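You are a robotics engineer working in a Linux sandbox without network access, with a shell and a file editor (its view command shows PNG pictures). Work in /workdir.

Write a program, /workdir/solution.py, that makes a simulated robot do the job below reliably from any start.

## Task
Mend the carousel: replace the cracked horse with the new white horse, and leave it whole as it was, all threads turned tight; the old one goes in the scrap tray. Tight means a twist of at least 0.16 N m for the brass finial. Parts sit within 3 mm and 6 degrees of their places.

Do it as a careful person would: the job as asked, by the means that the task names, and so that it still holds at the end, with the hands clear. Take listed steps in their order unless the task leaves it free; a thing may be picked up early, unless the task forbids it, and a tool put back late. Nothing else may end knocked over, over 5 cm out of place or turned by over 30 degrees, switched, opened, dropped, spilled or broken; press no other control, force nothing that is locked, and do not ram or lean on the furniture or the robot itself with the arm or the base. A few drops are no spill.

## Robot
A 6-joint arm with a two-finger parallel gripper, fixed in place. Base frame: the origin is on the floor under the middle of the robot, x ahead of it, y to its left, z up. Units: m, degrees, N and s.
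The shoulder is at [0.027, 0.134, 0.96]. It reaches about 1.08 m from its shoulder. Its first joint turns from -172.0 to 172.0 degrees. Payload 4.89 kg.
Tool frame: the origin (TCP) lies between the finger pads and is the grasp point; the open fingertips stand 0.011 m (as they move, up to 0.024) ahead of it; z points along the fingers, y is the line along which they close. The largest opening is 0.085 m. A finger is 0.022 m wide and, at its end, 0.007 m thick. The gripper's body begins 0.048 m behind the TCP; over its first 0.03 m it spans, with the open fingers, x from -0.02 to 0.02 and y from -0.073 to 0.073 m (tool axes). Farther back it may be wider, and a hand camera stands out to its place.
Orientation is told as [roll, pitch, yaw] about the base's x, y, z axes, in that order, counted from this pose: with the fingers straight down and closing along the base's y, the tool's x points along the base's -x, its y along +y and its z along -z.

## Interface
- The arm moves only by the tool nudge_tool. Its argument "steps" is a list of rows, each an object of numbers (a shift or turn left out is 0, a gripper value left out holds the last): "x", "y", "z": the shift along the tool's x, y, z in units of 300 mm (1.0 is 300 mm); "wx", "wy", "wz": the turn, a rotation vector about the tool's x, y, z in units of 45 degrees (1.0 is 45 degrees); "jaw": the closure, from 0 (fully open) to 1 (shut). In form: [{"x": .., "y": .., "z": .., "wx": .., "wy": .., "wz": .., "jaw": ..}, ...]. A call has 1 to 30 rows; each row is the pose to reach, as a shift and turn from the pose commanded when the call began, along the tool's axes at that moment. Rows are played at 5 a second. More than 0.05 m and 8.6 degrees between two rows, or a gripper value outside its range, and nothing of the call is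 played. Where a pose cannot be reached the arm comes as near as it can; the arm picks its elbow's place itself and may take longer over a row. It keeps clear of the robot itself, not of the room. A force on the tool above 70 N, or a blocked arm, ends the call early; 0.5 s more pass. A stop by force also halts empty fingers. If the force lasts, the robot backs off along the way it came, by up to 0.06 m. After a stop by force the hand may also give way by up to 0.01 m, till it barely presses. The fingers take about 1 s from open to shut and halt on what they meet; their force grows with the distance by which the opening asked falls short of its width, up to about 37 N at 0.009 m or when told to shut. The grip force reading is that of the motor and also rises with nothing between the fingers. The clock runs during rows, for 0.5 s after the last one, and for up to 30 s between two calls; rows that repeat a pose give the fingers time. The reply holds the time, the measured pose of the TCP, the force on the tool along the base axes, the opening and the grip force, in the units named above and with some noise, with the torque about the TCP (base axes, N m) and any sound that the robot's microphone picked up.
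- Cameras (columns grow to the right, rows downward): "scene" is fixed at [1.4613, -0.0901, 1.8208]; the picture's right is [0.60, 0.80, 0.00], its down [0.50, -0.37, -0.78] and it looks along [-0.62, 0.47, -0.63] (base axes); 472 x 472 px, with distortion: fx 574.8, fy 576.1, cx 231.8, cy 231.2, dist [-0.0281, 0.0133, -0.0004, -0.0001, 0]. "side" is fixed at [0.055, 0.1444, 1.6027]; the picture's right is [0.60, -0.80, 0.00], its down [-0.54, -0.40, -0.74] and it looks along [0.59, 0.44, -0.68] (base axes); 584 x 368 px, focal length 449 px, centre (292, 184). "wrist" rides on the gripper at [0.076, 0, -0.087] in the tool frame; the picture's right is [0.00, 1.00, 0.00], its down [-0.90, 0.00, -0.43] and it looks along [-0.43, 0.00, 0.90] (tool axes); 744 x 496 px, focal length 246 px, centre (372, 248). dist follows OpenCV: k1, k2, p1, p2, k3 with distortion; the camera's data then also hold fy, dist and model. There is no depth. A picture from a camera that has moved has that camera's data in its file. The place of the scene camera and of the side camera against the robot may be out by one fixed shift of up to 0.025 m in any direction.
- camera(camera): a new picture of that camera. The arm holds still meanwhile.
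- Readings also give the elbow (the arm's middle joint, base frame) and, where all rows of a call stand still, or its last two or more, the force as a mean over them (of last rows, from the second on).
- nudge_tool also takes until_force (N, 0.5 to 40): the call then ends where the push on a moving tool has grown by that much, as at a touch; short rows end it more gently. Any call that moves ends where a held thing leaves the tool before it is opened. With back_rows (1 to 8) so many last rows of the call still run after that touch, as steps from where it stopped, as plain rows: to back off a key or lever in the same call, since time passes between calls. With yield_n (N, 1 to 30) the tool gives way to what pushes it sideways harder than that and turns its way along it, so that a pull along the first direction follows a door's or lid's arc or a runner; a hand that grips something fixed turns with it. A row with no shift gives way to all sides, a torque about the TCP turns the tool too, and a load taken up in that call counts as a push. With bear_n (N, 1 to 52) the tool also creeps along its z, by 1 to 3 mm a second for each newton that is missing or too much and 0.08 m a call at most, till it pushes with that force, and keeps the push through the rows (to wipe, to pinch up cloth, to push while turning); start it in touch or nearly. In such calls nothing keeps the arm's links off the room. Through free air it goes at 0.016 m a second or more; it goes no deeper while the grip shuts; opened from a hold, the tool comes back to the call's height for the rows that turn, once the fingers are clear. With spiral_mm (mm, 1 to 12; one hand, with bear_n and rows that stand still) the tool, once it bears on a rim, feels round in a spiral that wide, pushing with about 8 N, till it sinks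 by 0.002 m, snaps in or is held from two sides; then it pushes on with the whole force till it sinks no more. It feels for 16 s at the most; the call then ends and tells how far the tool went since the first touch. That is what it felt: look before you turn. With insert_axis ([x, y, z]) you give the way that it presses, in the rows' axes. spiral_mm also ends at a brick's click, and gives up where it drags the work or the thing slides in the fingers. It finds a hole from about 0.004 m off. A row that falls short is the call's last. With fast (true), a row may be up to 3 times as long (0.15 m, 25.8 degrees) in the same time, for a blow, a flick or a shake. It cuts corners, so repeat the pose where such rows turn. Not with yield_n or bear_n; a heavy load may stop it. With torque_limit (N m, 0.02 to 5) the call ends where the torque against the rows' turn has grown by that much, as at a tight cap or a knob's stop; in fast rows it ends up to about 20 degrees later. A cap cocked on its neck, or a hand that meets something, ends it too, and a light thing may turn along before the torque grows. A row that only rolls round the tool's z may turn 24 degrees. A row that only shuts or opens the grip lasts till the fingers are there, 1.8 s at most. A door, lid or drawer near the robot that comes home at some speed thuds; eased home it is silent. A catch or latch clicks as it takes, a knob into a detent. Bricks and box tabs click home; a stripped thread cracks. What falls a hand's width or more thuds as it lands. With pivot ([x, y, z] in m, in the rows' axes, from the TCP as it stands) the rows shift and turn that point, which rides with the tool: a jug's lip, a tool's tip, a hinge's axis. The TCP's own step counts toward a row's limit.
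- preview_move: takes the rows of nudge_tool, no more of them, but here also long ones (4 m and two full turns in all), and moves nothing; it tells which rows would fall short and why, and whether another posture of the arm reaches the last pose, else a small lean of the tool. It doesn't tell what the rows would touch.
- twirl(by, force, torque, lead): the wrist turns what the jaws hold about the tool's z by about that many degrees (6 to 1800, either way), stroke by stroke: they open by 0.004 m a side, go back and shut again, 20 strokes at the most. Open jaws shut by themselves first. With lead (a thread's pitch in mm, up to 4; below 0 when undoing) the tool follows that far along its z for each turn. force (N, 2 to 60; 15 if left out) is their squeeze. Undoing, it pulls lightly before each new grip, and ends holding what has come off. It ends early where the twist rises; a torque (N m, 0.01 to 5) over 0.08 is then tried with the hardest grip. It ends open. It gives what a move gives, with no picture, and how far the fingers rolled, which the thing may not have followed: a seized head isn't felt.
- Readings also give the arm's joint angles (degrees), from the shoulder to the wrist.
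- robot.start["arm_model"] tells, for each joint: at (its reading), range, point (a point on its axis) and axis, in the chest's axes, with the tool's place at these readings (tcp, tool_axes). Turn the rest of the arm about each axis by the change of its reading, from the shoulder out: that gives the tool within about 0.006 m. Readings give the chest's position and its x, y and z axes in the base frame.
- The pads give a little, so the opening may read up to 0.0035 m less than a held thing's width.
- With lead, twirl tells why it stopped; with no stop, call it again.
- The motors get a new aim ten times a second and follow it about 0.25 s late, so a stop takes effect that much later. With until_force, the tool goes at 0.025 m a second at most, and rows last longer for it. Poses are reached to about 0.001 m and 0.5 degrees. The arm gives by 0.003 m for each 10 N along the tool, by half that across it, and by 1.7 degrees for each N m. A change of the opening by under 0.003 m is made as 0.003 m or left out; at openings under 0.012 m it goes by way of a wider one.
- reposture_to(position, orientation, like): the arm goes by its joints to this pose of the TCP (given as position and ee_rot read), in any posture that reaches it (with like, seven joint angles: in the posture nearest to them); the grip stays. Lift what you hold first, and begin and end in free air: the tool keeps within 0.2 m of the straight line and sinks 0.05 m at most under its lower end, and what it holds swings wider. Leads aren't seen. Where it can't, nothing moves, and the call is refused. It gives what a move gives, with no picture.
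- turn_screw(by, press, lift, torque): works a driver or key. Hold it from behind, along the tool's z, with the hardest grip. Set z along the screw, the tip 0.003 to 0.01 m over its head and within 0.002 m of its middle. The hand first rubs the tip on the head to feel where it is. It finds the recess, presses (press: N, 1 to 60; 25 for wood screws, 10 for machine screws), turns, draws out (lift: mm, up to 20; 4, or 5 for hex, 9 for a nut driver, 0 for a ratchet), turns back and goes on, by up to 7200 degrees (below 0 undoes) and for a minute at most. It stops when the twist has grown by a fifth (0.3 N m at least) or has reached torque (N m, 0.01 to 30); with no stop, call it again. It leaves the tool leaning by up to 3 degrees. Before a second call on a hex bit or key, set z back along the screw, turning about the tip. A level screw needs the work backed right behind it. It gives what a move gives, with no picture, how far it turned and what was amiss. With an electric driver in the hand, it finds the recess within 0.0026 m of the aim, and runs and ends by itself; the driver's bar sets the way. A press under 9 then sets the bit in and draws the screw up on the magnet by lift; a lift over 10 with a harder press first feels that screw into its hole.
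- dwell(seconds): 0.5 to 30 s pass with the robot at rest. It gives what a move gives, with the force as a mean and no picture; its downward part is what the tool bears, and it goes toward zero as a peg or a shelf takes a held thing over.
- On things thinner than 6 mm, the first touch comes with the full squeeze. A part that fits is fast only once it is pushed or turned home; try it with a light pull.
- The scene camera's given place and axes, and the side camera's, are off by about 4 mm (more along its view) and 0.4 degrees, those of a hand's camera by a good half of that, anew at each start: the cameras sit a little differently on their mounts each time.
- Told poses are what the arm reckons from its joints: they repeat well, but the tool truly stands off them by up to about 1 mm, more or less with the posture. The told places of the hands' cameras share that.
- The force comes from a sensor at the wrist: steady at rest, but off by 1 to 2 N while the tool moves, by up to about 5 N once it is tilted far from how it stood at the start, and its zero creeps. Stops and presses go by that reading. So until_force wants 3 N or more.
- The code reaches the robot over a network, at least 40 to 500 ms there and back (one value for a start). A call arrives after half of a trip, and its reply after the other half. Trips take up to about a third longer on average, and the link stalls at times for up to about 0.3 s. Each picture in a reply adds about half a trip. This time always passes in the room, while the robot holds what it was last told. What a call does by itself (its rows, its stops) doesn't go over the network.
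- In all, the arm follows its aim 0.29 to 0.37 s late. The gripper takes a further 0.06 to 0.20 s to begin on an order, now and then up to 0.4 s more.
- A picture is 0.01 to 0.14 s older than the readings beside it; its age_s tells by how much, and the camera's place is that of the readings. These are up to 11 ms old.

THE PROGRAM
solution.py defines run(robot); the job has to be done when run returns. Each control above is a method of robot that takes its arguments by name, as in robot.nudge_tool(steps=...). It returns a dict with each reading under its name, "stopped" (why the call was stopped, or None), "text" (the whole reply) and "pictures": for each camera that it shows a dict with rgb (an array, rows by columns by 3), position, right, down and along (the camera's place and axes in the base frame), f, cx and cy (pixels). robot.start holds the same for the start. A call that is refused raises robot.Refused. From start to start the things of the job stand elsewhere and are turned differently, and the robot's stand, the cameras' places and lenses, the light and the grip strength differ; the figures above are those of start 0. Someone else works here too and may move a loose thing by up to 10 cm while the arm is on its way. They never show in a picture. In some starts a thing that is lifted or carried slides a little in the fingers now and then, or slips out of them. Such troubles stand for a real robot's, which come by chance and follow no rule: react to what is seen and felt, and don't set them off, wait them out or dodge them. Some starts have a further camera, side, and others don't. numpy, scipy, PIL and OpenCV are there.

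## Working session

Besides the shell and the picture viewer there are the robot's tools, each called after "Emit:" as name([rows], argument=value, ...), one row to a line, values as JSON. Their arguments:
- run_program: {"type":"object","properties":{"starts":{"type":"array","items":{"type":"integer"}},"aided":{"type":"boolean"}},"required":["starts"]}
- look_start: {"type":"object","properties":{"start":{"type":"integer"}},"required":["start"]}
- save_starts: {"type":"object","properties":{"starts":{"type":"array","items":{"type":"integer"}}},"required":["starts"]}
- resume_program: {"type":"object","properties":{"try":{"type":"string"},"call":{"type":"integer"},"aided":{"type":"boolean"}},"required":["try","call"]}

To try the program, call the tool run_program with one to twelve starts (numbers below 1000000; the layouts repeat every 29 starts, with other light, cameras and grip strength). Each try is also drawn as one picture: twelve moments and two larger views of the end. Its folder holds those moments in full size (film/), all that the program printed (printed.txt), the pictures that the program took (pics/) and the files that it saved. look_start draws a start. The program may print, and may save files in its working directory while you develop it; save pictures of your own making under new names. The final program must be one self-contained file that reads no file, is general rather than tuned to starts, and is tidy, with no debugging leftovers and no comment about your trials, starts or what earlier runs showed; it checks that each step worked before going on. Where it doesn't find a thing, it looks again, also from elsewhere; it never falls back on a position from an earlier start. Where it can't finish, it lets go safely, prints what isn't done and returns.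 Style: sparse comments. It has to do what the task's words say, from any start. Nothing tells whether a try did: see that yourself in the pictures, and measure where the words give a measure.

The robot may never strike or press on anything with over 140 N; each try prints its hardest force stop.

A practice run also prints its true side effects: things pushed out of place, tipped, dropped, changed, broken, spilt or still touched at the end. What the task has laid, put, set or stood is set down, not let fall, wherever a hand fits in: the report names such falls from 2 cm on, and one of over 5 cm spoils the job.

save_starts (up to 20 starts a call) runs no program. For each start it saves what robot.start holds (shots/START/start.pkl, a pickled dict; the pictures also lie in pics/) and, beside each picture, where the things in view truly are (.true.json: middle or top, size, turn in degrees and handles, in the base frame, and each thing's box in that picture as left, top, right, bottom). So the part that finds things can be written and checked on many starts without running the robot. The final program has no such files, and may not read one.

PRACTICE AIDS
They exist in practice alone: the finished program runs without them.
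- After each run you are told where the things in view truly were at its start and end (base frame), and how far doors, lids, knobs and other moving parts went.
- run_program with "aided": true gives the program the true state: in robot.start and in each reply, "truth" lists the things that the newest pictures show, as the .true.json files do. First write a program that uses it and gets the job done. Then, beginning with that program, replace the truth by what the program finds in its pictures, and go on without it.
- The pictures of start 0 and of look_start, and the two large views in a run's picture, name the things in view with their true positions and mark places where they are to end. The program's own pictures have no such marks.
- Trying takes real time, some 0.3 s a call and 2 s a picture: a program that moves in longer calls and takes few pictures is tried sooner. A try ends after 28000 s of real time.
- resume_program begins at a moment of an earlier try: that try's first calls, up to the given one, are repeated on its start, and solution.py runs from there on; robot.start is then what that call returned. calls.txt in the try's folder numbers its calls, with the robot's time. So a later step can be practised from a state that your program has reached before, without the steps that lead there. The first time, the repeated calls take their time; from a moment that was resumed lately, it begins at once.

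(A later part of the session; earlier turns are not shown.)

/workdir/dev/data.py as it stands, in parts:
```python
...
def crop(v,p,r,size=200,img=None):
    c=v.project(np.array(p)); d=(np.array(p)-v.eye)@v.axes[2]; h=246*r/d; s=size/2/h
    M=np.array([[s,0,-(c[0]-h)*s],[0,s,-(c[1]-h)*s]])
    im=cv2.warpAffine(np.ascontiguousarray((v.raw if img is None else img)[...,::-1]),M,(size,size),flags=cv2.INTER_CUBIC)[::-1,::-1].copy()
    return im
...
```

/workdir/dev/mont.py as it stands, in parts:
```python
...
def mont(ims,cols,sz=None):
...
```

```bash
cd /workdir; for s in 5002 5004 5022 5023 5026; do python3 dev/st.py 051_start$s 17 finial canopy "cracked horse" | cut -c1-130; done; grep CPU runs/051*/printed.txt
```

```text
== 051_start5002
176: INJECT new horse row 5 of 12 fit_new.carry.go [0.6117, 0.5408, 0.934] 0
194: see new horse v37 near 612,549,810: 0.74 600,524,807 l90 c-169 T 600,523,807 l90
199: Could not fit the new horse: the fingers met something on their way to the new horse.
215: see new horse v42 near 591,522,810: 0.81 652,558,807 l90 c-169 T 652,557,807 l90
221: lay new horse 705,579,804 l80 c170
241: see new horse v48 near 648,589,810: 0.87 657,588,807 l91 c169 T 657,587,807 l90
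247: lay new horse 705,579,804 l80 c170
270: see new horse v54 near 647,590,810: 0.86 657,588,808 l91 c170 T 656,587,807 l90
279: lay new horse 705,579,804 l80 c170
299: see new horse v60 near 647,589,810: 0.83 657,587,807 l90 c170 T 657,586,807 l90
305: lay new horse 705,579,804 l80 c170
325: see new horse v66 near 647,589,810: 0.88 657,588,807 l91 c170 T 657,587,807 l90
331: lay new horse 705,579,804 l80 c170
351: see new horse v72 near 647,590,810: 0.86 656,588,807 l90 c170 T 656,587,807 l90
361: lay new horse 705,579,804 l80 c170
369: Could not fit the new horse: the new horse cannot be taken.
...
663: Not done: fit the new horse; put the canopy back; screw the finial tight.
== 051_start5004
198: INJECT new horse row 1 of 5 fit_new.go [0.6208, 0.5464, 0.9666] 0
219: see new horse v41 near 620,555,810: 0.70 729,555,806 l90 c40 T 729,557,807 l90
227: see new horse v44 near 736,561,810: 0.77 730,556,806 l91 c40 T 729,557,807 l90
235: lay new horse 445,799,804 l80 c170
256: see new horse v50 near 387,810,810: 0.83 396,808,806 l91 c169 T 397,808,807 l90
265: lay new horse 445,799,804 l80 c170
286: see new horse v56 near 386,810,810: 0.84 396,808,806 l91 c169 T 396,808,807 l90
292: lay new horse 445,799,804 l80 c170
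313: see new horse v62 near 387,810,810: 0.85 396,808,806 l91 c169 T 396,808,807 l90
319: lay new horse 445,799,804 l80 c170
340: see new horse v68 near 387,810,810: 0.82 397,808,806 l90 c169 T 397,808,807 l90
346: lay new horse 445,799,804 l80 c170
367: see new horse v74 near 386,810,810: 0.81 396,808,806 l91 c169 T 396,807,807 l90
376: lay new horse 445,799,804 l80 c170
384: Could not fit the new horse: the new horse cannot be taken.
401: see new horse v80 near 387,810,810: 0.84 396,808,806 l91 c169 T 396,807,807 l90
...
910: Not done: fit the new horse; put the canopy back; screw the finial tight.
== 051_start5022
192: INJECT new horse row 3 of 8 fit_new.carry.go [0.5495, 0.5216, 0.9661] 0
210: see new horse v37 near 549,529,810: 0.83 573,485,813 l103 c-138 T 573,485,813 l103
217: Could not fit the new horse: the new horse is not in the fingers.
233: see new horse v42 near 566,479,810: 0.85 574,486,813 l103 c-137 T 574,486,813 l103
241: lay new horse 720,588,804 l80 c-90
261: see new horse v48 near 720,529,810: 0.90 720,539,807 l90 c-89 T 721,539,807 l90
269: lay new horse 720,588,804 l80 c-90
290: see new horse v54 near 720,530,810: 0.89 720,540,807 l90 c-90 T 721,541,807 l90
295: lay new horse 720,588,804 l80 c-90
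316: see new horse v60 near 721,529,810: 0.90 721,539,807 l90 c-90 T 722,540,807 l90
321: lay new horse 720,588,804 l80 c-90
342: see new horse v66 near 721,530,810: 0.90 721,540,807 l90 c-90 T 721,540,807 l90
347: lay new horse 720,588,804 l80 c-90
368: see new horse v72 near 720,529,810: 0.90 721,539,807 l90 c-90 T 721,540,807 l90
373: lay new horse 720,588,804 l80 c-90
381: Could not fit the new horse: the new horse cannot be taken.
...
714: Not done: fit the new horse; put the canopy back; screw the finial tight.
== 051_start5023
184: INJECT new horse row 3 of 9 fit_new.carry.go [0.6006, 0.5554, 0.945] 0
202: see new horse v37 near 598,563,810: 0.74 625,574,807 l91 c83 T 626,574,807 l90
207: Could not fit the new horse: the fingers met something on their way to the new horse.
223: see new horse v42 near 626,583,810: 0.78 625,573,807 l90 c83 T 626,574,807 l90
227: Could not fit the new horse: the fingers met something on their way to the new horse.
244: see new horse v47 near 627,583,810: 0.79 625,574,807 l91 c83 T 626,574,807 l90
248: Could not fit the new horse: the fingers met something on their way to the new horse.
264: see new horse v52 near 627,583,810: 0.79 625,573,807 l91 c83 T 626,574,807 l90
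268: Could not fit the new horse: the fingers met something on their way to the new horse.
274: Not done: fit the new horse; put the canopy back; screw the finial tight.
== 051_start5026
142: Could not lay the cracked horse in the tray: the cracked horse is not in the fingers.
197: INJECT new horse row 4 of 15 fit_new.carry.go [0.6749, 0.6606, 0.9305] 0
215: see new horse v39 near 674,665,810: 0.29 646,639,808 l89 c-66 T 644,641,807 l90
222: see new horse v42 near 649,630,810: 0.85 645,641,807 l90 c114 T 644,641,807 l90
229: lay new horse 637,703,804 l80 c-90
250: see new horse v48 near 637,644,810: 0.90 636,652,807 l90 c-92 T 637,652,807 l90
257: Could not fit the new horse: the new horse is not in the fingers.
274: see new horse v53 near 635,643,810: 0.82 648,696,807 l90 c-92 T 649,696,807 l90
279: lay new horse 637,703,804 l80 c-90
300: see new horse v59 near 638,645,810: 0.91 638,654,807 l90 c-90 T 639,654,807 l90
305: lay new horse 637,703,804 l80 c-90
326: see new horse v65 near 637,644,810: 0.89 636,652,807 l90 c-91 T 638,653,807 l90
333: lay new horse 637,703,804 l80 c-90
354: see new horse v71 near 637,644,810: 0.88 637,653,807 l90 c-90 T 638,653,807 l90
359: lay new horse 637,703,804 l80 c-90
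380: see new horse v77 near 637,644,810: 0.90 637,654,807 l90 c-90 T 638,654,807 l90
...
752: Not done: fit the new horse; put the canopy back; screw the finial tight.
runs/051_start5002/printed.txt:CPU 1037
runs/051_start5004/printed.txt:CPU 1283
runs/051_start5012/printed.txt:CPU 110
runs/051_start5020/printed.txt:CPU 23
runs/051_start5021/printed.txt:CPU 17
runs/051_start5022/printed.txt:CPU 894
runs/051_start5023/printed.txt:CPU 146
runs/051_start5024/printed.txt:CPU 85
runs/051_start5025/printed.txt:CPU 32
runs/051_start5026/printed.txt:CPU 1111
```

```bash
cd /workdir; sed -n '203,207p;224,227p;245,248p;265,268p' runs/051_start5023/printed.txt | cut -c1-190; sed -n '195,199p' runs/051_start5002/printed.txt | cut -c1-190; sed -n '211,217p' runs/051_start5022/printed.txt | cut -c1-190; grep -n "^def leaning" -A4 solution.py; cat dev/lib.py | head -20; grep -m3 "MATCH cracked\|^LAY" runs/051_start5023/printed.txt | cut -c1-120
```

```text
  #148 294.1 fit_new.stand_new.pick_up.travel.go [0.6209, 0.5344, 0.8571] [0.0, 10.0, 82.8] F[-0.3, 0.4, -0.8] T0.03 w0.0181 g0 q6 -46  
  #149 295.2 fit_new.stand_new.pick_up.grip.settle.go [0.621, 0.5344, 0.8575] [0.0, 10.0, 82.8] F[-0.4, 0.1, -1.0] T0.03 w0.0181 g0 q6 -46  
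  #150 297.2 fit_new.stand_new.pick_up.grip.touch [0.6195, 0.5309, 0.839] [0.0, 10.0, 82.8] F[-0.6, 0.2, 0.7] T0.04 w0.0181 g0 q6 -47 stopped in row 7: TOUCH 
  #151 298.3 fit_new.stand_new.pick_up.grip.go [0.6208, 0.5339, 0.8568] [0.1, 10.0, 83.3] F[0.3, 0.7, -0.9] T0.00 w0.0181 g0 q6 -47  
Could not fit the new horse: the fingers met something on their way to the new horse.
  #165 359.0 fit_new.stand_new.pick_up.travel.go [0.6195, 0.5264, 0.856] [-0.2, 0.1, -97.1] F[-0.9, -0.6, 0.8] T0.02 w0.0181 g0 q6 130  
  #166 360.7 fit_new.stand_new.pick_up.grip.touch [0.6197, 0.5265, 0.8399] [-0.1, 0.0, -97.1] F[-1.0, 0.5, 0.5] T0.03 w0.0181 g0 q6 130 stopped in row 6: TOUCH 
  #167 361.8 fit_new.stand_new.pick_up.grip.go [0.6187, 0.5265, 0.8564] [0.3, -0.1, -97.1] F[-0.2, 0.3, 0.2] T0.00 w0.0181 g0 q6 130  
Could not fit the new horse: the fingers met something on their way to the new horse.
  #182 427.6 fit_new.stand_new.pick_up.travel.go [0.6194, 0.5263, 0.8564] [-0.2, 0.0, 82.8] F[-0.4, 0.5, 0.7] T0.02 w0.0181 g0 q6 -50  
  #183 429.3 fit_new.stand_new.pick_up.grip.touch [0.6198, 0.5265, 0.8398] [-0.2, 0.0, 82.8] F[0.0, 0.4, 1.0] T0.02 w0.0181 g0 q6 -50 stopped in row 6: TOUCH 
  #184 430.4 fit_new.stand_new.pick_up.grip.go [0.6185, 0.5268, 0.8566] [0.3, -0.1, 82.8] F[-0.8, 0.3, 0.9] T0.01 w0.0181 g0 q6 -50  
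Could not fit the new horse: the fingers met something on their way to the new horse.
  #198 492.3 fit_new.stand_new.pick_up.travel.go [0.6176, 0.5111, 0.8567] [0.1, 20.0, -97.2] F[-1.1, 0.8, 2.0] T-0.04 w0.0181 g0 q6 126  
  #199 494.0 fit_new.stand_new.pick_up.grip.touch [0.6184, 0.5165, 0.8421] [0.0, 20.0, -97.2] F[-1.2, 0.9, 2.4] T-0.05 w0.0181 g0 q6 126 stopped in row 5: TOUCH 
  #200 495.1 fit_new.stand_new.pick_up.grip.go [0.6175, 0.5107, 0.8566] [0.1, 20.0, -97.2] F[-0.7, 1.0, 0.4] T-0.03 w0.0181 g0 q6 126  
Could not fit the new horse: the fingers met something on their way to the new horse.
  #141 348.4 fit_new.stand_new.pick_up.travel.go [0.6208, 0.5422, 1.0604] [-14.3, 3.7, 103.6] F[0.8, 0.4, -0.1] T-0.02 w0.0179 g0 q6 -68  
  #142 353.6 fit_new.stand_new.pick_up.travel.go [0.6316, 0.5298, 0.857] [0.0, 19.8, -168.8] F[1.2, 0.3, 0.4] T0.01 w0.0179 g0 q6 -157  
  #143 356.0 fit_new.stand_new.pick_up.grip.touch [0.6401, 0.532, 0.8377] [-0.1, 19.9, -168.8] F[0.8, 0.5, 1.2] T-0.01 w0.0179 g0 q6 -157 stopped in row 8: TOUCH 
  #144 357.5 fit_new.stand_new.pick_up.grip.go [0.6308, 0.5292, 0.8567] [0.0, 19.8, -168.8] F[1.4, 0.5, -0.1] T-0.02 w0.0179 g0 q6 -157  
Could not fit the new horse: the fingers met something on their way to the new horse.
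  #156 297.1 fit_new.stand_new.pick_up.travel.go [0.5288, 0.4459, 0.8552] [0.0, -29.9, 41.7] F[0.5, 0.3, -0.4] T-0.08 w0.0180 g0 q6 -11  
  #157 298.1 fit_new.stand_new.pick_up.grip.settle.go [0.5289, 0.4458, 0.8553] [0.1, -29.9, 41.7] F[0.5, 0.2, -0.1] T-0.07 w0.0180 g0 q6 -11  
  #158 299.2 fit_new.stand_new.pick_up.grip.settle.go [0.5287, 0.4456, 0.8541] [0.1, -29.9, 41.7] F[0.4, 0.0, -0.1] T-0.10 w0.0180 g0 q6 -11  
  #159 300.4 fit_new.stand_new.pick_up.grip.settle.go [0.5287, 0.4456, 0.8541] [0.1, -29.9, 41.7] F[-0.1, -0.2, 0.0] T-0.11 w0.0180 g0 q6 -11  
  #160 302.5 fit_new.stand_new.pick_up.grip.touch [0.5401, 0.4557, 0.8284] [0.1, -29.9, 41.7] F[0.3, -0.1, -0.7] T-0.06 w0.0180 g0 q6 -10  
  #161 303.8 fit_new.stand_new.pick_up.grip.jaws [0.5401, 0.4555, 0.8305] [0.0, -30.0, 42.2] F[-0.16, -0.12, 1.04] T-0.07 w0.0000 g20 q6 -11  
Could not fit the new horse: the new horse is not in the fingers.
82:def leaning(lean, roll=0.0):
83-    """An attitude: rolled about its own z, then tipped over towards x."""
84-    return turned(EY, lean) @ turned(EZ, roll)
85-
86-
import pickle, glob, json, sys, os
_src = ''.join(open(f).read() for f in sorted(glob.glob('/workdir/src/p*.py')))
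exec(compile(_src, 'solution', 'exec'))
from dev.mont import mont
def ld(run, n): return pickle.load(open(f'/workdir/runs/{run}/{n}.pkl', 'rb'))
def view(run, n, mount=None):
    d = ld(run, n); v = View(d['pic'], d['width'], mount, d.get('balance', 1.0)); v.raw = d['pic']['rgb']; v.name = n; v.d = d; return v
def draw(v, model, pose, s=3, size=None, reach=2, flip=True):
    rows = model(pose.inv()(v.eye)); P, tgt, nrm, ok, vis = find_edges(v, rows, pose, reach)
    uv = v.project(P); miss = np.abs(((tgt - uv) * nrm).sum(1))
    c = (uv.min(0) + uv.max(0)) / 2; h = size / 2 if size else (uv.max(0) - uv.min(0)).max() / 2 + 10
    if not size: s = 240 / h
    M = np.array([[s, 0, -(c[0] - h) * s], [0, s, -(c[1] - h) * s]])
    im = cv2.warpAffine(np.ascontiguousarray(v.raw[..., ::-1]), M, (int(2 * h * s),) * 2, flags=cv2.INTER_CUBIC)
    for p, o, m, vi in zip(uv, ok, miss, vis):
        q = M @ np.r_[p, 1]; cv2.circle(im, (int(q[0] * 8), int(q[1] * 8)), 12, (0, 255, 0) if o and m < 0.9 else (0, 0, 255) if vi else (255, 255, 0), -1, cv2.LINE_AA, 3)
    if flip: im = np.ascontiguousarray(im[::-1, ::-1])
    cv2.putText(im, v.name, (4, 18), 0, 0.6, (0, 255, 255), 2); return im
def ps(p): return '%s yaw %.2f lean %.2f sup %.2f' % (np.round(p.p * 1000, 2), p.yaw, p.lean, getattr(p, 'support', -1))
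def views(run, mount=None):
LAY finial [510.4 528.7 800. ] yaw 51.5 lean 0.0 sup -1.00 course 0
LAY canopy [375.4 738.7 800. ] yaw 4.8 lean 0.0 sup -1.00 course 0
MATCH cracked horse [578.3 621.7 840.2] yaw 21.6 lean 0.3 sup 0.76 guess [578.5 621.6 840.5] yaw 21.2 lean 0.0 sup -1.00
```

```bash
cd /workdir; cat > /tmp/v.py <<'EOF'
from dev.data import *
ims=[crop(V('051_start5023',n),(0.626,0.574,0.81),0.11,400) for n in ('v37','v38','v39')]
cv2.imwrite('/tmp/a.png',mont(ims,3))
EOF
PYTHONPATH=. python3 /tmp/v.py
```

```text
Traceback (most recent call last):
  File "/tmp/v.py", line 1, in <module>
    from dev.data import *
  File "/workdir/dev/data.py", line 1, in <module>
    from dev.lib import *
  File "/workdir/dev/lib.py", line 3, in <module>
    exec(compile(_src, 'solution', 'exec'))
    ~~~~^^^^^^^^^^^^^^^^^^^^^^^^^^^^^^^^^^^
  File "solution", line 10, in <module>
    uv = v.project(P); miss = np.abs(((tgt - uv) * nrm).sum(1))
    ^^^^^^
ModuleNotFoundError: No module named 'cv2'
```

View /tmp/a.png

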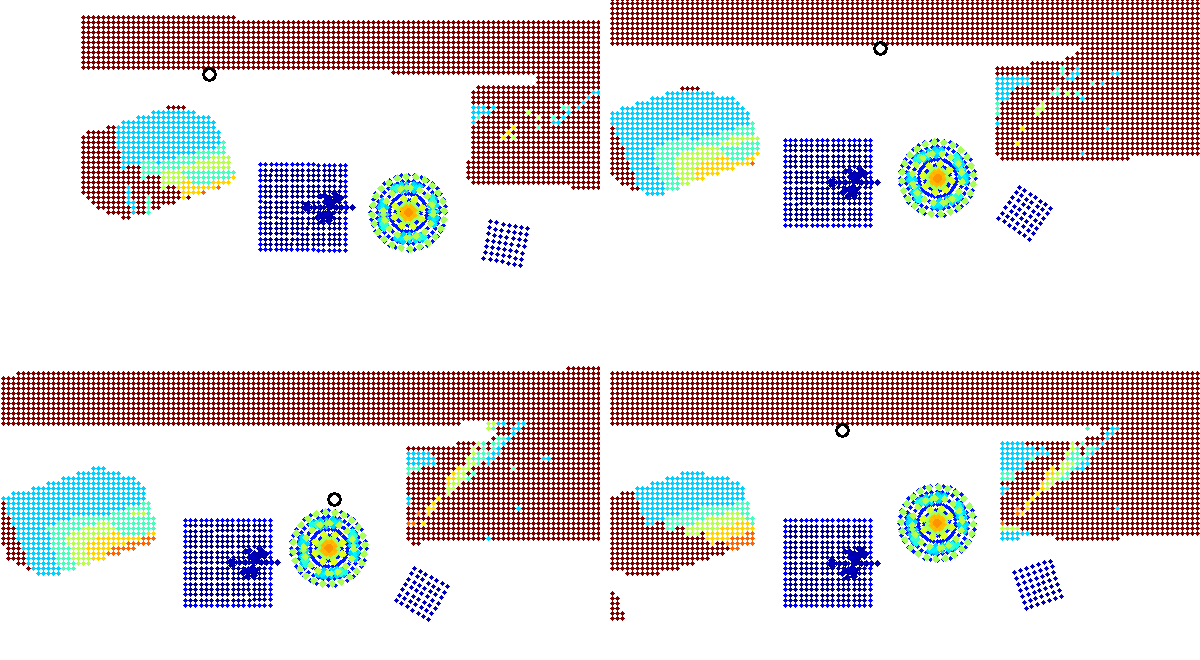

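```bash
cd /workdir; ls; ls dev; wc -l src/*.py; diff -r src dev/src_v6
```

```text
__pycache__
dev
pics
runs
shots
solution.py
src
start0
D.json
anyway.py
askew.py
base.py
bench.py
block_test.py
build.sh
calib_test.py
cam.py
carve.py
collect.py
data.py
drops.py
e1.py
e2.py
e3.py
e4.py
e5.py
e6.py
e7.py
e8.py
ed.py
edge.py
ev.sh
fell.py
final_032.py
final_039.py
final_044.py
find.py
four_test.py
h52.py
h52b.py
hard.py
hard2.py
hook.py
horse.py
inhand.py
inhand2.py
inhand3.py
inhand4.py
inhand5.py
inject.py
jumps.py
lib.py
lint.py
m1.png
m2.png
m3.png
m3.py
margins.py
mc.py
mc2.py
mkplan.sh
models.py
mont.py
mount0.npy
moves.py
near.py
o.png
o1.txt
o2.txt
only_survey.py
p2.tmp
plan.py
probe_end.py
probe_state.py
probe_tight.py
reach.py
rect.py
res_wall.py
shape.py
shape2.py
shove.py
show.py
src_v1
src_v2
src_v3
src_v4
src_v5
src_v6
st.py
st.sh
strip.py
stuck.py
summ.py
t1.py
t10.py
t11.py
t12.py
t13.py
t14.py
t15.py
t16.py
t17.py
t18.py
t2.py
t3.py
t4.py
t5.py
t6.py
t7.py
t8.py
t9.py
t_tilt.py
track.py
wall.py
   15 src/p0_head.py
  284 src/p1_geom.py
  475 src/p2_parts.py
  150 src/p3_arm.py
  127 src/p4_room.py
  419 src/p5_job.py
  503 src/p6_steps.py
 1973 total
diff -r src/p2_parts.py dev/src_v6/p2_parts.py
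459,461d458
<         in_sight = view.colours(guess(self.model(guess.inv()(view.eye))[:, :3]))[1]
<         if in_sight.mean() < 0.4:
<             return guess
diff -r src/p5_job.py dev/src_v6/p5_job.py
30c30
<                        (180, -40), (0, -30), (180, 15), (0, -10), (0, 15), (0, 45), (180, -55)):
---
>                        (180, -40)):
42,43c42
<     footprint, doubt, trust = 0.03, 0.0025, 0.63
<     askews = 0, 25, -25, 12, -12, 55, -55, 40, -40, 90, 72, -72
---
>     footprint, doubt, trust, askews = 0.03, 0.0025, 0.63, (0, 25, -25, 55, -55, 90)
diff -r src/p6_steps.py dev/src_v6/p6_steps.py
371,376c371,379
<         """The grip on the pole that leaves the most room, both at the block and at the socket; and that room."""
<         obstacles, grips = self.obstacles(self.new), []
<         for tilt, swing in product((25, 35, 10), (0, -15, 15, -30, 30, -45, 45)):
<             here, there = (pole_grip(pose, swing, tilt) for pose in (horse, self.place()))
<             grips.append((here, min(0.012, ease(here, obstacles, 0.02), spare(there), spare(raised(there, 0.03)))))
<         return max(grips, key=lambda grip: grip[1])
---
>         """The grip on the pole that leaves the most room, both at the block and at the socket."""
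>         obstacles = self.obstacles(self.new)
> 
>         def margin(choice):
>             here, there = (pole_grip(pose, *choice) for pose in (horse, self.place()))
>             return min(0.012, ease(here, obstacles, 0.02), spare(there), spare(raised(there, 0.03)))
> 
>         choices = ((swing, tilt) for tilt in (25, 35, 10) for swing in (0, -15, 15, -30, 30, -45, 45))
>         return pole_grip(horse, *max(choices, key=margin))
391c394
<             view = self.sight(block, lambda: backed(self.new_grip(block.pose @ stand)[0], 0.035), height=0.99)
---
>             view = self.sight(block, lambda: backed(self.new_grip(block.pose @ stand), 0.035), height=0.99)
395c398
<                 self.grip(new, self.new_grip(new.pose)[0])
---
>                 self.grip(new, self.new_grip(new.pose))
407,408c410
<         best, *others = (upright(block.pose(BLOCK_SEAT * EZ), yaw) for yaw in yaws)
<         goals = [best] + [pose for pose in others if self.new_grip(pose)[1] > 0.003]
---
>         goals = [upright(block.pose(BLOCK_SEAT * EZ), yaw) for yaw in yaws]
```

```bash
cd /workdir; cat src/p5_job.py
```

```text
# ---------------------------------------------------------------- handling the parts

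CRUISE, CARRY = 1.06, TABLE + 0.064
FINIAL_TCP, HUB_FOOT, POLE_PINCH = 0.0259, 0.0397, 0.086
SWINGS = np.array(sorted(range(-180, 180, 20), key=abs))
NUDGES = 0.0013 * np.vstack([np.zeros((2, 3)), heading(np.array([0, 180, 90, 270])),
                             1.6 * heading(np.array([45, 225, 135, 315]))])


def finial_grip(point, yaw):
    return hand(point + FINIAL_TCP * EZ, yaw)


def hub_grip(point, yaw, tilt=15):
    """The fingertips stay just above the roof."""
    pinch = point + (HUB_FOOT + 0.011 * np.sin(np.radians(abs(tilt)))) * EZ
    pinch += 0.0002 * (tilt - np.clip(tilt, -15, 15)) * heading(yaw)
    return backed(hand(pinch, yaw, tilt), fingertips(HUB_WIDTH))


def pole_grip(horse, swing, tilt):
    return backed(hand(horse(POLE_PINCH * EZ), horse.yaw + 90 + swing, tilt), 0.018)


def low_grips(pinch, yaw, width, floor):
    """Grips with the fingertips on a point just above the floor, closing across that bearing."""
    for side, tilt in ((0, -40), (0, -55), (180, 30), (180, 42), (0, -20), (180, 0), (0, 0), (0, 30), (180, -20),
                       (180, -40), (0, -30), (180, 15), (0, -10), (0, 15), (0, 45), (180, -55)):
        tool = backed(hand(pinch, yaw + side, tilt), fingertips(width) - 0.009)
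        yield raised(tool, max(floor(pinch) + 0.002 - tip_height(tool, width), 0))


def rests(part, point, attitudes, yaw):
    """Poses of the part at rest on the point: each of the attitudes, turned ever farther from the yaw."""
    return [part.resting(point, turned(EZ, yaw + swing) @ R) for R in attitudes for swing in SWINGS]


class Finial(Loose):
    width, balls, marks, middle = FINIAL_WIDTH, FINIAL_BALLS, FINIAL_MARKS, FINIAL_GRIP / 2 * EZ
    footprint, doubt, trust = 0.03, 0.0025, 0.63
    askews = 0, 25, -25, 12, -12, 55, -55, 40, -40, 90, 72, -72
    grip = staticmethod(finial_grip)

    def holds(self, pose, askew, floor):
        return [(tool, self.width) for tool in low_grips(pose(self.middle), pose.course + askew, self.width, floor)]

    def squeezed(self, grasp):
        return Pose(grasp.p - grasp(self.middle)[1] * EY, grasp.R)

    def lying(self):
        """Attitudes in which it stays down."""
        return [self.tipped(123), self.tipped(90)]

    def standing(self):
        """Attitudes in which it stands, or from which it rights itself."""
        return [self.tipped(lean) for lean in (0, 15, 28, 38)]


class Canopy(Loose):
    width, balls, marks, middle = HUB_WIDTH, CANOPY_BALLS, CANOPY_MARKS, 0.02 * EZ
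    footprint, grain = CANOPY_RADIUS + 0.006, 3
    grip = staticmethod(hub_grip)

    def holds(self, pose, askew, floor):
        """By the hub, by the rim from above and below, or by the hem from inside and outside."""
        rim = [backed(hand(0.055 * heading(a) + 0.0112 * EZ, a + 180 + askew, 106) @ upright(0 * EZ, side),
                      fingertips(0.013)) for a in SWINGS for side in (90, -90)]
        hem = [backed(hand(HEM * heading(a) + 0.008 * EZ, a + side, 180), fingertips(0))
               for a in SWINGS for side in (90, -90)]
        hub = [hub_grip(0 * EZ, yaw, tilt) for tilt in (15, 30, -30, 45, -45) for yaw in SWINGS]
        grips = (hub, self.width), (rim, 0.013), (hem, 0.003)
        return [(pose @ tool, width) for tools, width in grips for tool in tools
                if tip_height(pose @ tool, width + 0.014) > floor((pose @ tool).p) + 0.002]

    def lying(self):
        return [self.tipped(145)]

    def standing(self):
        return [self.tipped(0)] + [self.tipped(lean) @ turned(EZ, roll)
                                   for lean in (52, 60) for roll in (0, 30, -30, 60, -60)]


class Horse(Loose):
    width, balls, marks, middle = POLE_WIDTH, HORSE_BALLS, HORSE_MARKS, 0.06 * EZ
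    footprint, trust = 0.04, 0.57
    slides, sways, askews = (3, 6, 10, 13, 17, 21), (-10, -5, 0, 5, 10), (0, 25, -25, 45, -45)
    grip = staticmethod(finial_grip)

    def holds(self, pose, askew, floor):
        """By the top of the pole, or by the peg."""
        body = shell(pose, self.balls[(self.balls[:, 2] > 0.028) & (self.balls[:, 2] < 0.066)])
        return [(tool, self.width) for height in (0.088, 0.003)
                for tool in low_grips(pose(height * EZ), pose.course + askew, self.width, floor)
                if clearance(arm_balls(tool, self.width + 0.014), body) > 0]

    def squeezed(self, grasp):
        """The flat pads turn the pole square to them."""
        pole, pinch = grasp.R[:, 2], 0.015 * EZ
        turn = turned(unit(np.cross(EY, pole)), np.degrees(np.arcsin(pole[1])))
        return Pose(pinch, turn) @ Pose(grasp.p - pinch, grasp.R)

    def lying(self):
        """On its side if the hand allows; else so that it topples onto its side, or as it is."""
        return [leaning(lean, side * roll) for lean, roll in ((80, 90), (90, 90), (90, 50), (90, 130))
                for side in (1, -1)] + [self.tipped(self.pose.lean)] * (self.pose.lean > 60)


class Bench:
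    """The arm, the things on the sideboard, and ways to find, take and place them."""

    def __init__(self, robot):
        self.arm = Arm(robot)
        self.base = Part('carousel', base_model, base_guesses, 90)
        self.block = Part('block', block_model, block_guesses, 90)
        self.tray = Part('tray', tray_model, tray_guesses, 90, 0.45)
        self.canopy = Canopy('canopy', canopy_model, canopy_guesses, 60)
        self.finial = Finial('finial', finial_model, finial_guesses, 0.01, 0.45)
        self.old, self.new = Horse('cracked horse', horse_model), Horse('new horse', horse_model)
        self.centre = self.room = self.socket = self.held = self.grasp = self.span = None
        self.tried, self.astray = [], False

    # ---- what stands where

    def shapes(self, *without):
        """A cloud of points for each of the carousel's upper parts, wherever it is."""
        clouds = {'column': np.vstack([disc(self.centre, 0.019, z) for z in (DECK, 0.145)]),
                  'rod': np.vstack([disc(self.centre, 0.004, z) for z in (0.145, ROD_TOP)]),
                  self.new: np.vstack([disc(self.block.pose.p, 0.03, z) for z in (0.03, 0.107)])}
        if self.socket is None:
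            clouds['horses'] = np.vstack([disc(self.centre, 0.06, z) for z in (DECK, 0.142)])
        else:
            clouds.update({k: shell(socket_pose(self.base.pose, self.socket + k), HORSE_BALLS) for k in (1, 2, 3)})
        clouds.update({part: shell(part.pose, part.balls)
                       for part in (self.canopy, self.finial, self.old, self.new) if part.pose})
        return [cloud for part, cloud in clouds.items() if part not in (self.held, *without)]

    def obstacles(self, *without):
        flats = [slab(part.pose, *size) for part, size in ((self.tray, (TRAY_HALF, TRAY_TOP, TRAY_FLOOR)),
                                                           (self.block, (BLOCK_HALF, BLOCK_TOP, BLOCK_TOP)))
                 if part not in without]
        return np.vstack([self.room.obstacles(), disc(self.centre, CANOPY_RADIUS, DECK), *flats,
                          *self.shapes(*without)])

    def floor(self, points):
        """The heights at which a thing would lie there."""
        height = DECK * (np.linalg.norm((points - self.centre)[..., :2], axis=-1) < CANOPY_RADIUS)
        for part, half, top in ((self.tray, TRAY_HALF, TRAY_FLOOR), (self.block, BLOCK_HALF, BLOCK_TOP)):
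            height = np.where(np.abs(part.pose.inv()(points)[..., :2]).max(-1) < half, top, height)
        return TABLE + height

    def parking(self, part, taken=()):
        """The best free spot for a part: roomy, near the carousel and well back from the front edge."""
        obstacles, room = self.obstacles(part), self.room
        free = room.free(np.vstack([obstacles, *taken]))[::3, ::3] - part.footprint
        costs = 0.04 * room.chart.distance(self.centre) + 0.1 * np.maximum(room.front + 0.2 - room.depth, 0)
        best, spot = -1.0, None
        for xy, margin, cost in zip(room.chart.xy[::3, ::3][free > 0], free[free > 0], costs[::3, ::3][free > 0]):
            point = at_height(xy, TABLE)
            for swing in (0, 30, -30):
                if min(0.025, margin) - cost > best:
                    tool = part.grip(point, outward(point) + swing)
                    space = min(0.025, margin, ease(tool, obstacles, part.width + 0.016))
                    if space > 0.002 and space - cost > best:
                        best, spot = space - cost, (point, outward(point) + swing)
        if spot is None:
            raise Trouble(f'there is no room for the {part.name}')
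        return spot

    def parked(self, part, attitudes, taken=(), count=3):
        """Poses in those attitudes on free spots."""
        points = []
        with suppress(Trouble):
            for _ in range(count):
                points.append(self.parking(part, [*taken, *(disc(point, 0.02, 0) for point in points)])[0])
        return [pose for point in points for pose in rests(part, point, attitudes, self.room.facing + 180)]

    # ---- getting about and looking

    def travel(self, target, opening=None, height=CRUISE):
        arm, way = self.arm, []
        if gap(arm.tool.p, target.p) > 0.02 or not close(Pose(target.p, arm.tool.R), target, 1.0, 45):
            ends = [eased(raised(end, max(height - end.p[2], 0))) for end in (arm.aim, target)]
            way = ends[:1] * 2 + [from_state(state) for state in waypoints(ends, 0.04, 7.4)] + ends[1:]
        if self.room:
            way = [self.room.off_wall(tool, arm_balls(tool, opening or arm.width)) for tool in way]
        arm.go(*way, target, opening=opening)

    def carry(self, target):
        """Takes the held part to the tool pose, no higher than what stands on the way calls for."""
        arm = self.arm
        load = placed(self.grasp, self.held.balls) + (0, 0, 0, 0.012)
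        obstacles = self.obstacles()
        obstacles = obstacles[obstacles[:, 2] < TABLE + 1]
        way, heights = [], []
        for tool in [arm.aim] + [from_state(state) for state in waypoints([arm.aim, target], 0.025, 12)]:
            tool = self.room.off_wall(tool, np.vstack([arm_balls(tool, self.span), placed(tool, load)]))
            balls = np.vstack([arm_balls(tool, self.span) + (0, 0, 0, 0.003), placed(tool, load)])
            sunk = TABLE - (balls[:, 2] - balls[:, 3])[-len(load):].min()
            way.append(tool)
            heights.append(tool.p[2] + np.clip(lift_over(balls, obstacles), sunk + 0.008, sunk + ROD_TOP - 0.005))
        heights = np.array([max(heights[max(k - 1, 0):k + 2]) for k in range(len(way))])
        heights = np.minimum(np.maximum.accumulate(heights), np.maximum.accumulate(heights[::-1])[::-1])
        heights[0], heights[-1] = max(heights[0], way[0].p[2]), max(heights[-1], way[-1].p[2])
        arm.go(*(eased(Pose(at_height(tool.p, z), tool.R)) for tool, z in zip(way, heights)), target, pace=0.03)

    def look(self):
        view = self.arm.look()
        if self.held:
            self.check_grip()
            expected = self.arm.tool @ self.grasp
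            seen = self.held.in_hand(view, expected, self.arm.tool(0.02 * EZ))
            self.held.pose, self.astray = seen or expected, not seen
            self.grasp = self.arm.tool.inv() @ self.held.pose
        return view

    def overviews(self):
        away = outward(self.centre)
        for back, side, z in ((0.12, 0, 1.17), (0.12, 0.18, 1.17), (0.14, -0.18, 1.17), (0.22, 0, 1.26)):
            point = self.centre - back * heading(away) + side * heading(away + 90)
            yield eased(hand(at_height(point, z), outward(point) + 20))

    def search(self, part):
        for stance in self.overviews():
            self.travel(stance, None if self.held else FULL_OPENING)
            view = self.arm.look()
            if part.spot(view, self.centre):
                return view
        raise Lost(f'the {part.name} is not found')

    def sight(self, part, stance, opening=None, height=CRUISE):
        """Goes to the stance that belongs to the part's place, until the part is seen to be there."""
        for _ in range(5):
            before = part.pose
            self.travel(stance(), opening, height)
            view = self.look()
            if not part.spot(view):
                self.search(part)
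            elif gap(part.pose.p, before.p) < 0.008 and abs(wrap(part.pose.yaw - before.yaw)) < 10:
                return view
        raise Trouble(f'the {part.name} does not stay put')

    def close_ups(self, part, point):
        """Pictures of the point from three sides, with the other parts blanked out."""
        others, obstacles, chosen, views = self.obstacles(part), self.obstacles(), [], []

        def blocked(stance):
            return clearance(tagged(np.linspace(stance(CAMERA_AT), point + 0.015 * EZ, 20)[:-2], 0.006), others) < 0

        stances = [backed(hand(point, outward(point) + swing, tilt), distance + 0.04 * part.grain)
                   for distance in (0.07, 0.15, 0.24) for tilt in (10, 30, -10, 45) for swing in SWINGS[:-3]]
        stances = sorted((tool for tool in stances if ease(tool, obstacles, 0.045) > 0.012), key=blocked)
        for alike, stance in product((0.9, 0.96, 0.99), stances):
            side = unit(stance(CAMERA_AT) - point)
            if len(chosen) < 3 and all(side @ unit(other(CAMERA_AT) - point) < alike for other in chosen):
                chosen.append(stance)
        for stance in sorted(chosen, key=lambda tool: abs(to_state(tool)[5] - to_state(self.arm.tool)[5])):
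            self.travel(stance, 0.045)
            views.append(self.look())
            for cloud in self.shapes(part) if part is not self.canopy else ():
                views[-1].hide(cloud)
        return views

    def locate(self, part):
        """Finds a part wherever and however it has come to rest."""
        along, back = heading(self.room.facing + 90), heading(self.room.facing)
        middle = self.centre + ((self.room.front + self.room.back) / 2 - self.centre @ back) * back
        places = [part.pose(part.middle)] + [middle + side * along + depth * back for side, depth in (
            (0.16, 0.1), (0.12, -0.12), (-0.16, -0.08), (-0.1, 0.14), (0.4, 0.08), (0.4, -0.12), (-0.4, -0.12))]
        visited = []
        while places and len(visited) < 14:
            here = at_height(places.pop(0), TABLE + 0.01)
            visited.append(here)
            views = self.close_ups(part, here)
            found = part.sightings(views, here, self.room, self.floor) if len(views) > 1 else []
            if found and found[0].support > 0.35 + 3 * gap(found[0](part.middle), here) / part.grain:
                part.adopt(found[0])
                return
            hints = [pose(part.middle) for pose in found if pose.support > 0.2]
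            places[:0] = [hint for hint in hints if min(gap(hint, place) for place in visited) > 0.015][:1]
        raise Lost(f'the {part.name} is not found')

    # ---- holding

    def check_grip(self):
        if self.arm.width < 0.4 * self.span:
            part, self.held = self.held, None
            part.pose, part.fallen = self.arm.tool @ self.grasp, True
            if part is not self.canopy:
                part.pose = upright(at_height(part.pose(part.middle), TABLE))
            raise Trouble(f'the {part.name} is not in the fingers')

    def grip(self, part, tool, span=None):
        """Closes on the part. Without a span it is the usual grip, whose width is checked."""
        arm = self.arm
        arm.settle(backed(tool, 0.03))
        if arm.touch(tool, 4.0, 0.005):
            arm.go(backed(tool, 0.03))
            raise Trouble(f'the fingers met something on their way to the {part.name}')
        arm.settle(tool)
        arm.jaws(0.0)
        self.held, self.span, self.astray = part, span or part.width, False
        self.grasp = part.squeezed(arm.tool.inv() @ part.pose)
        self.check_grip()
        if not span and abs(arm.width - part.width) > 0.0028:
            part.fallen = True
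            self.release()
            raise Trouble(f'the {part.name} is not gripped properly')

    def release(self):
        arm, part = self.arm, self.held
        part.pose, self.held = arm.tool @ self.grasp, None
        arm.jaws(max(arm.width, self.span) + 0.014)
        arm.go(eased(backed(arm.tool, 0.03 if self.span == part.width else 0.06)), pace=0.015)

    def tool_for(self, place):
        return place @ self.grasp.inv()

    def plan(self, part, pose, goals, askew=0, least=0.002):
        """A grip and its span with which the part, lying in that pose, can be taken to one of the goals."""
        obstacles = self.obstacles(part)
        holds = [(part.squeezed(tool.inv() @ pose).inv(), tool, span)
                 for tool, span in part.holds(pose, askew, self.floor)
                 if ease(tool, obstacles, span + 0.014) > least
                 and ease(backed(tool, 0.03), obstacles, span + 0.014) > max(least, 0)
                 and not any(close(tool, other, 0.004, 10) for other in self.tried)]
        return next(((tool, span) for goal, (hold, tool, span) in product(goals, holds)
                     if ease(goal @ hold, obstacles, span + 0.014) > 0.007), None)

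    def stops(self, part, goals):
        """Ways to lay the part down from which it can be taken to one of the goals."""
        return (stop for stop in self.parked(part, part.lying()) if self.plan(part, stop, goals))

    def pick_up(self, part, goals):
        hold = self.plan(part, part.pose, goals)
        if not hold:
            choices = goals + list(self.stops(part, goals)), self.parked(part, part.lying(), count=8)
            plans = (self.plan(part, part.pose, aims, askew, least)
                     for least, aims, askew in product((0.002, -0.006), choices, part.askews))
            hold = next(filter(None, plans), None)
        if not hold:
            raise Lost(f'the {part.name} lies where the fingers cannot get at it')
        tool, span = hold
        self.tried.append(tool)
        self.travel(backed(tool, 0.03), span + 0.014)
        self.grip(part, tool, span)
        self.arm.go(raised(self.arm.tool, 0.012), pace=0.006)
        self.tried.pop()

    def reachable(self, goals):
        """The first goal at which the held part can be set down, or else a stop on the way there, or any spot."""
        part, obstacles = self.held, self.obstacles()

        def choices():
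            yield from goals
            yield from self.stops(part, goals)
            yield from self.parked(part, part.lying(), count=8)

        for goal in choices():
            if ease(self.tool_for(goal), obstacles, self.span + 0.014) > 0.003:
                return goal
        raise Trouble(f'there is no way to set the {part.name} down')

    def lay(self, goal):
        """Sets the held part down; the fingertips stay off the floor."""
        arm = self.arm
        self.carry(self.tool_for(raised(goal, 0.025)))
        self.look()
        tool = self.tool_for(goal)
        leeway = tip_height(tool, self.span + 0.014) - self.floor(tool.p) - 0.002
        arm.go(raised(tool, 0.014), pace=0.02)
        if not arm.touch(raised(tool, -min(leeway, 0.014))) and leeway > 0.014 and goal.lean < 10:
            raise Trouble(f'the {self.held.name} found nothing to rest on')
        self.check_grip()
        self.release()

    def stand(self, part, taken=()):
        """Sees to it that the finial or the canopy stands free on the sideboard; gives the yaw to take it with."""
        part.fallen = True
        for _ in range(6):
            if not self.held:
                self.locate(part)
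                pose, obstacles = part.pose, self.obstacles(part)
                for yaw in outward(pose.p) + np.array([0, 30, -30]):
                    if pose.lean < 12 / part.grain and pose.p[2] < TABLE + 0.003 \
                            and ease(part.grip(pose.p, yaw), obstacles, 0.045) > 0.002:
                        part.pose, part.fallen = upright(at_height(pose.p, TABLE), pose.yaw), False
                        return yaw
            goals = self.parked(part, part.standing(), taken)
            if not self.held:
                self.pick_up(part, goals)
            self.lay(self.reachable(goals))
        raise Lost(f'the {part.name} does not stand up')

    def seat(self, place, depth, holder):
        """Lowers the held part by depth into place(), feeling round where it lands on the rim."""
        arm, part = self.arm, self.held
        for nudge in NUDGES:
            arm.settle(raised(self.tool_for(Pose(place().p + nudge, place().R)), depth + 0.003))
            rest = arm.feel()
            for _ in range(4):
                arm.touch(raised(self.tool_for(Pose(place().p + nudge, place().R)), -0.004))
                push = at_height(arm.feel() - rest, 0)
                self.check_grip()
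                if (arm.tool @ self.grasp).p[2] > place().p[2] + 0.0015:
                    self.look()
                left = (arm.tool @ self.grasp).p[2] - place().p[2]
                if left < (0.0015 if depth < 0.02 else 0.003):
                    return
                if left > depth - 0.003:
                    break
                nudge = nudge + 0.0005 * unit(push)
                arm.go(raised(self.tool_for(Pose(place().p + nudge, place().R)), left + 0.001), pace=0.005)
            arm.go(raised(arm.aim, depth + 0.005 - left), pace=0.01)
            holder.spot(self.look())
            if self.astray:
                raise Trouble(f'the {part.name} has shifted in the fingers')
        raise Trouble(f'the {part.name} does not go in')
```

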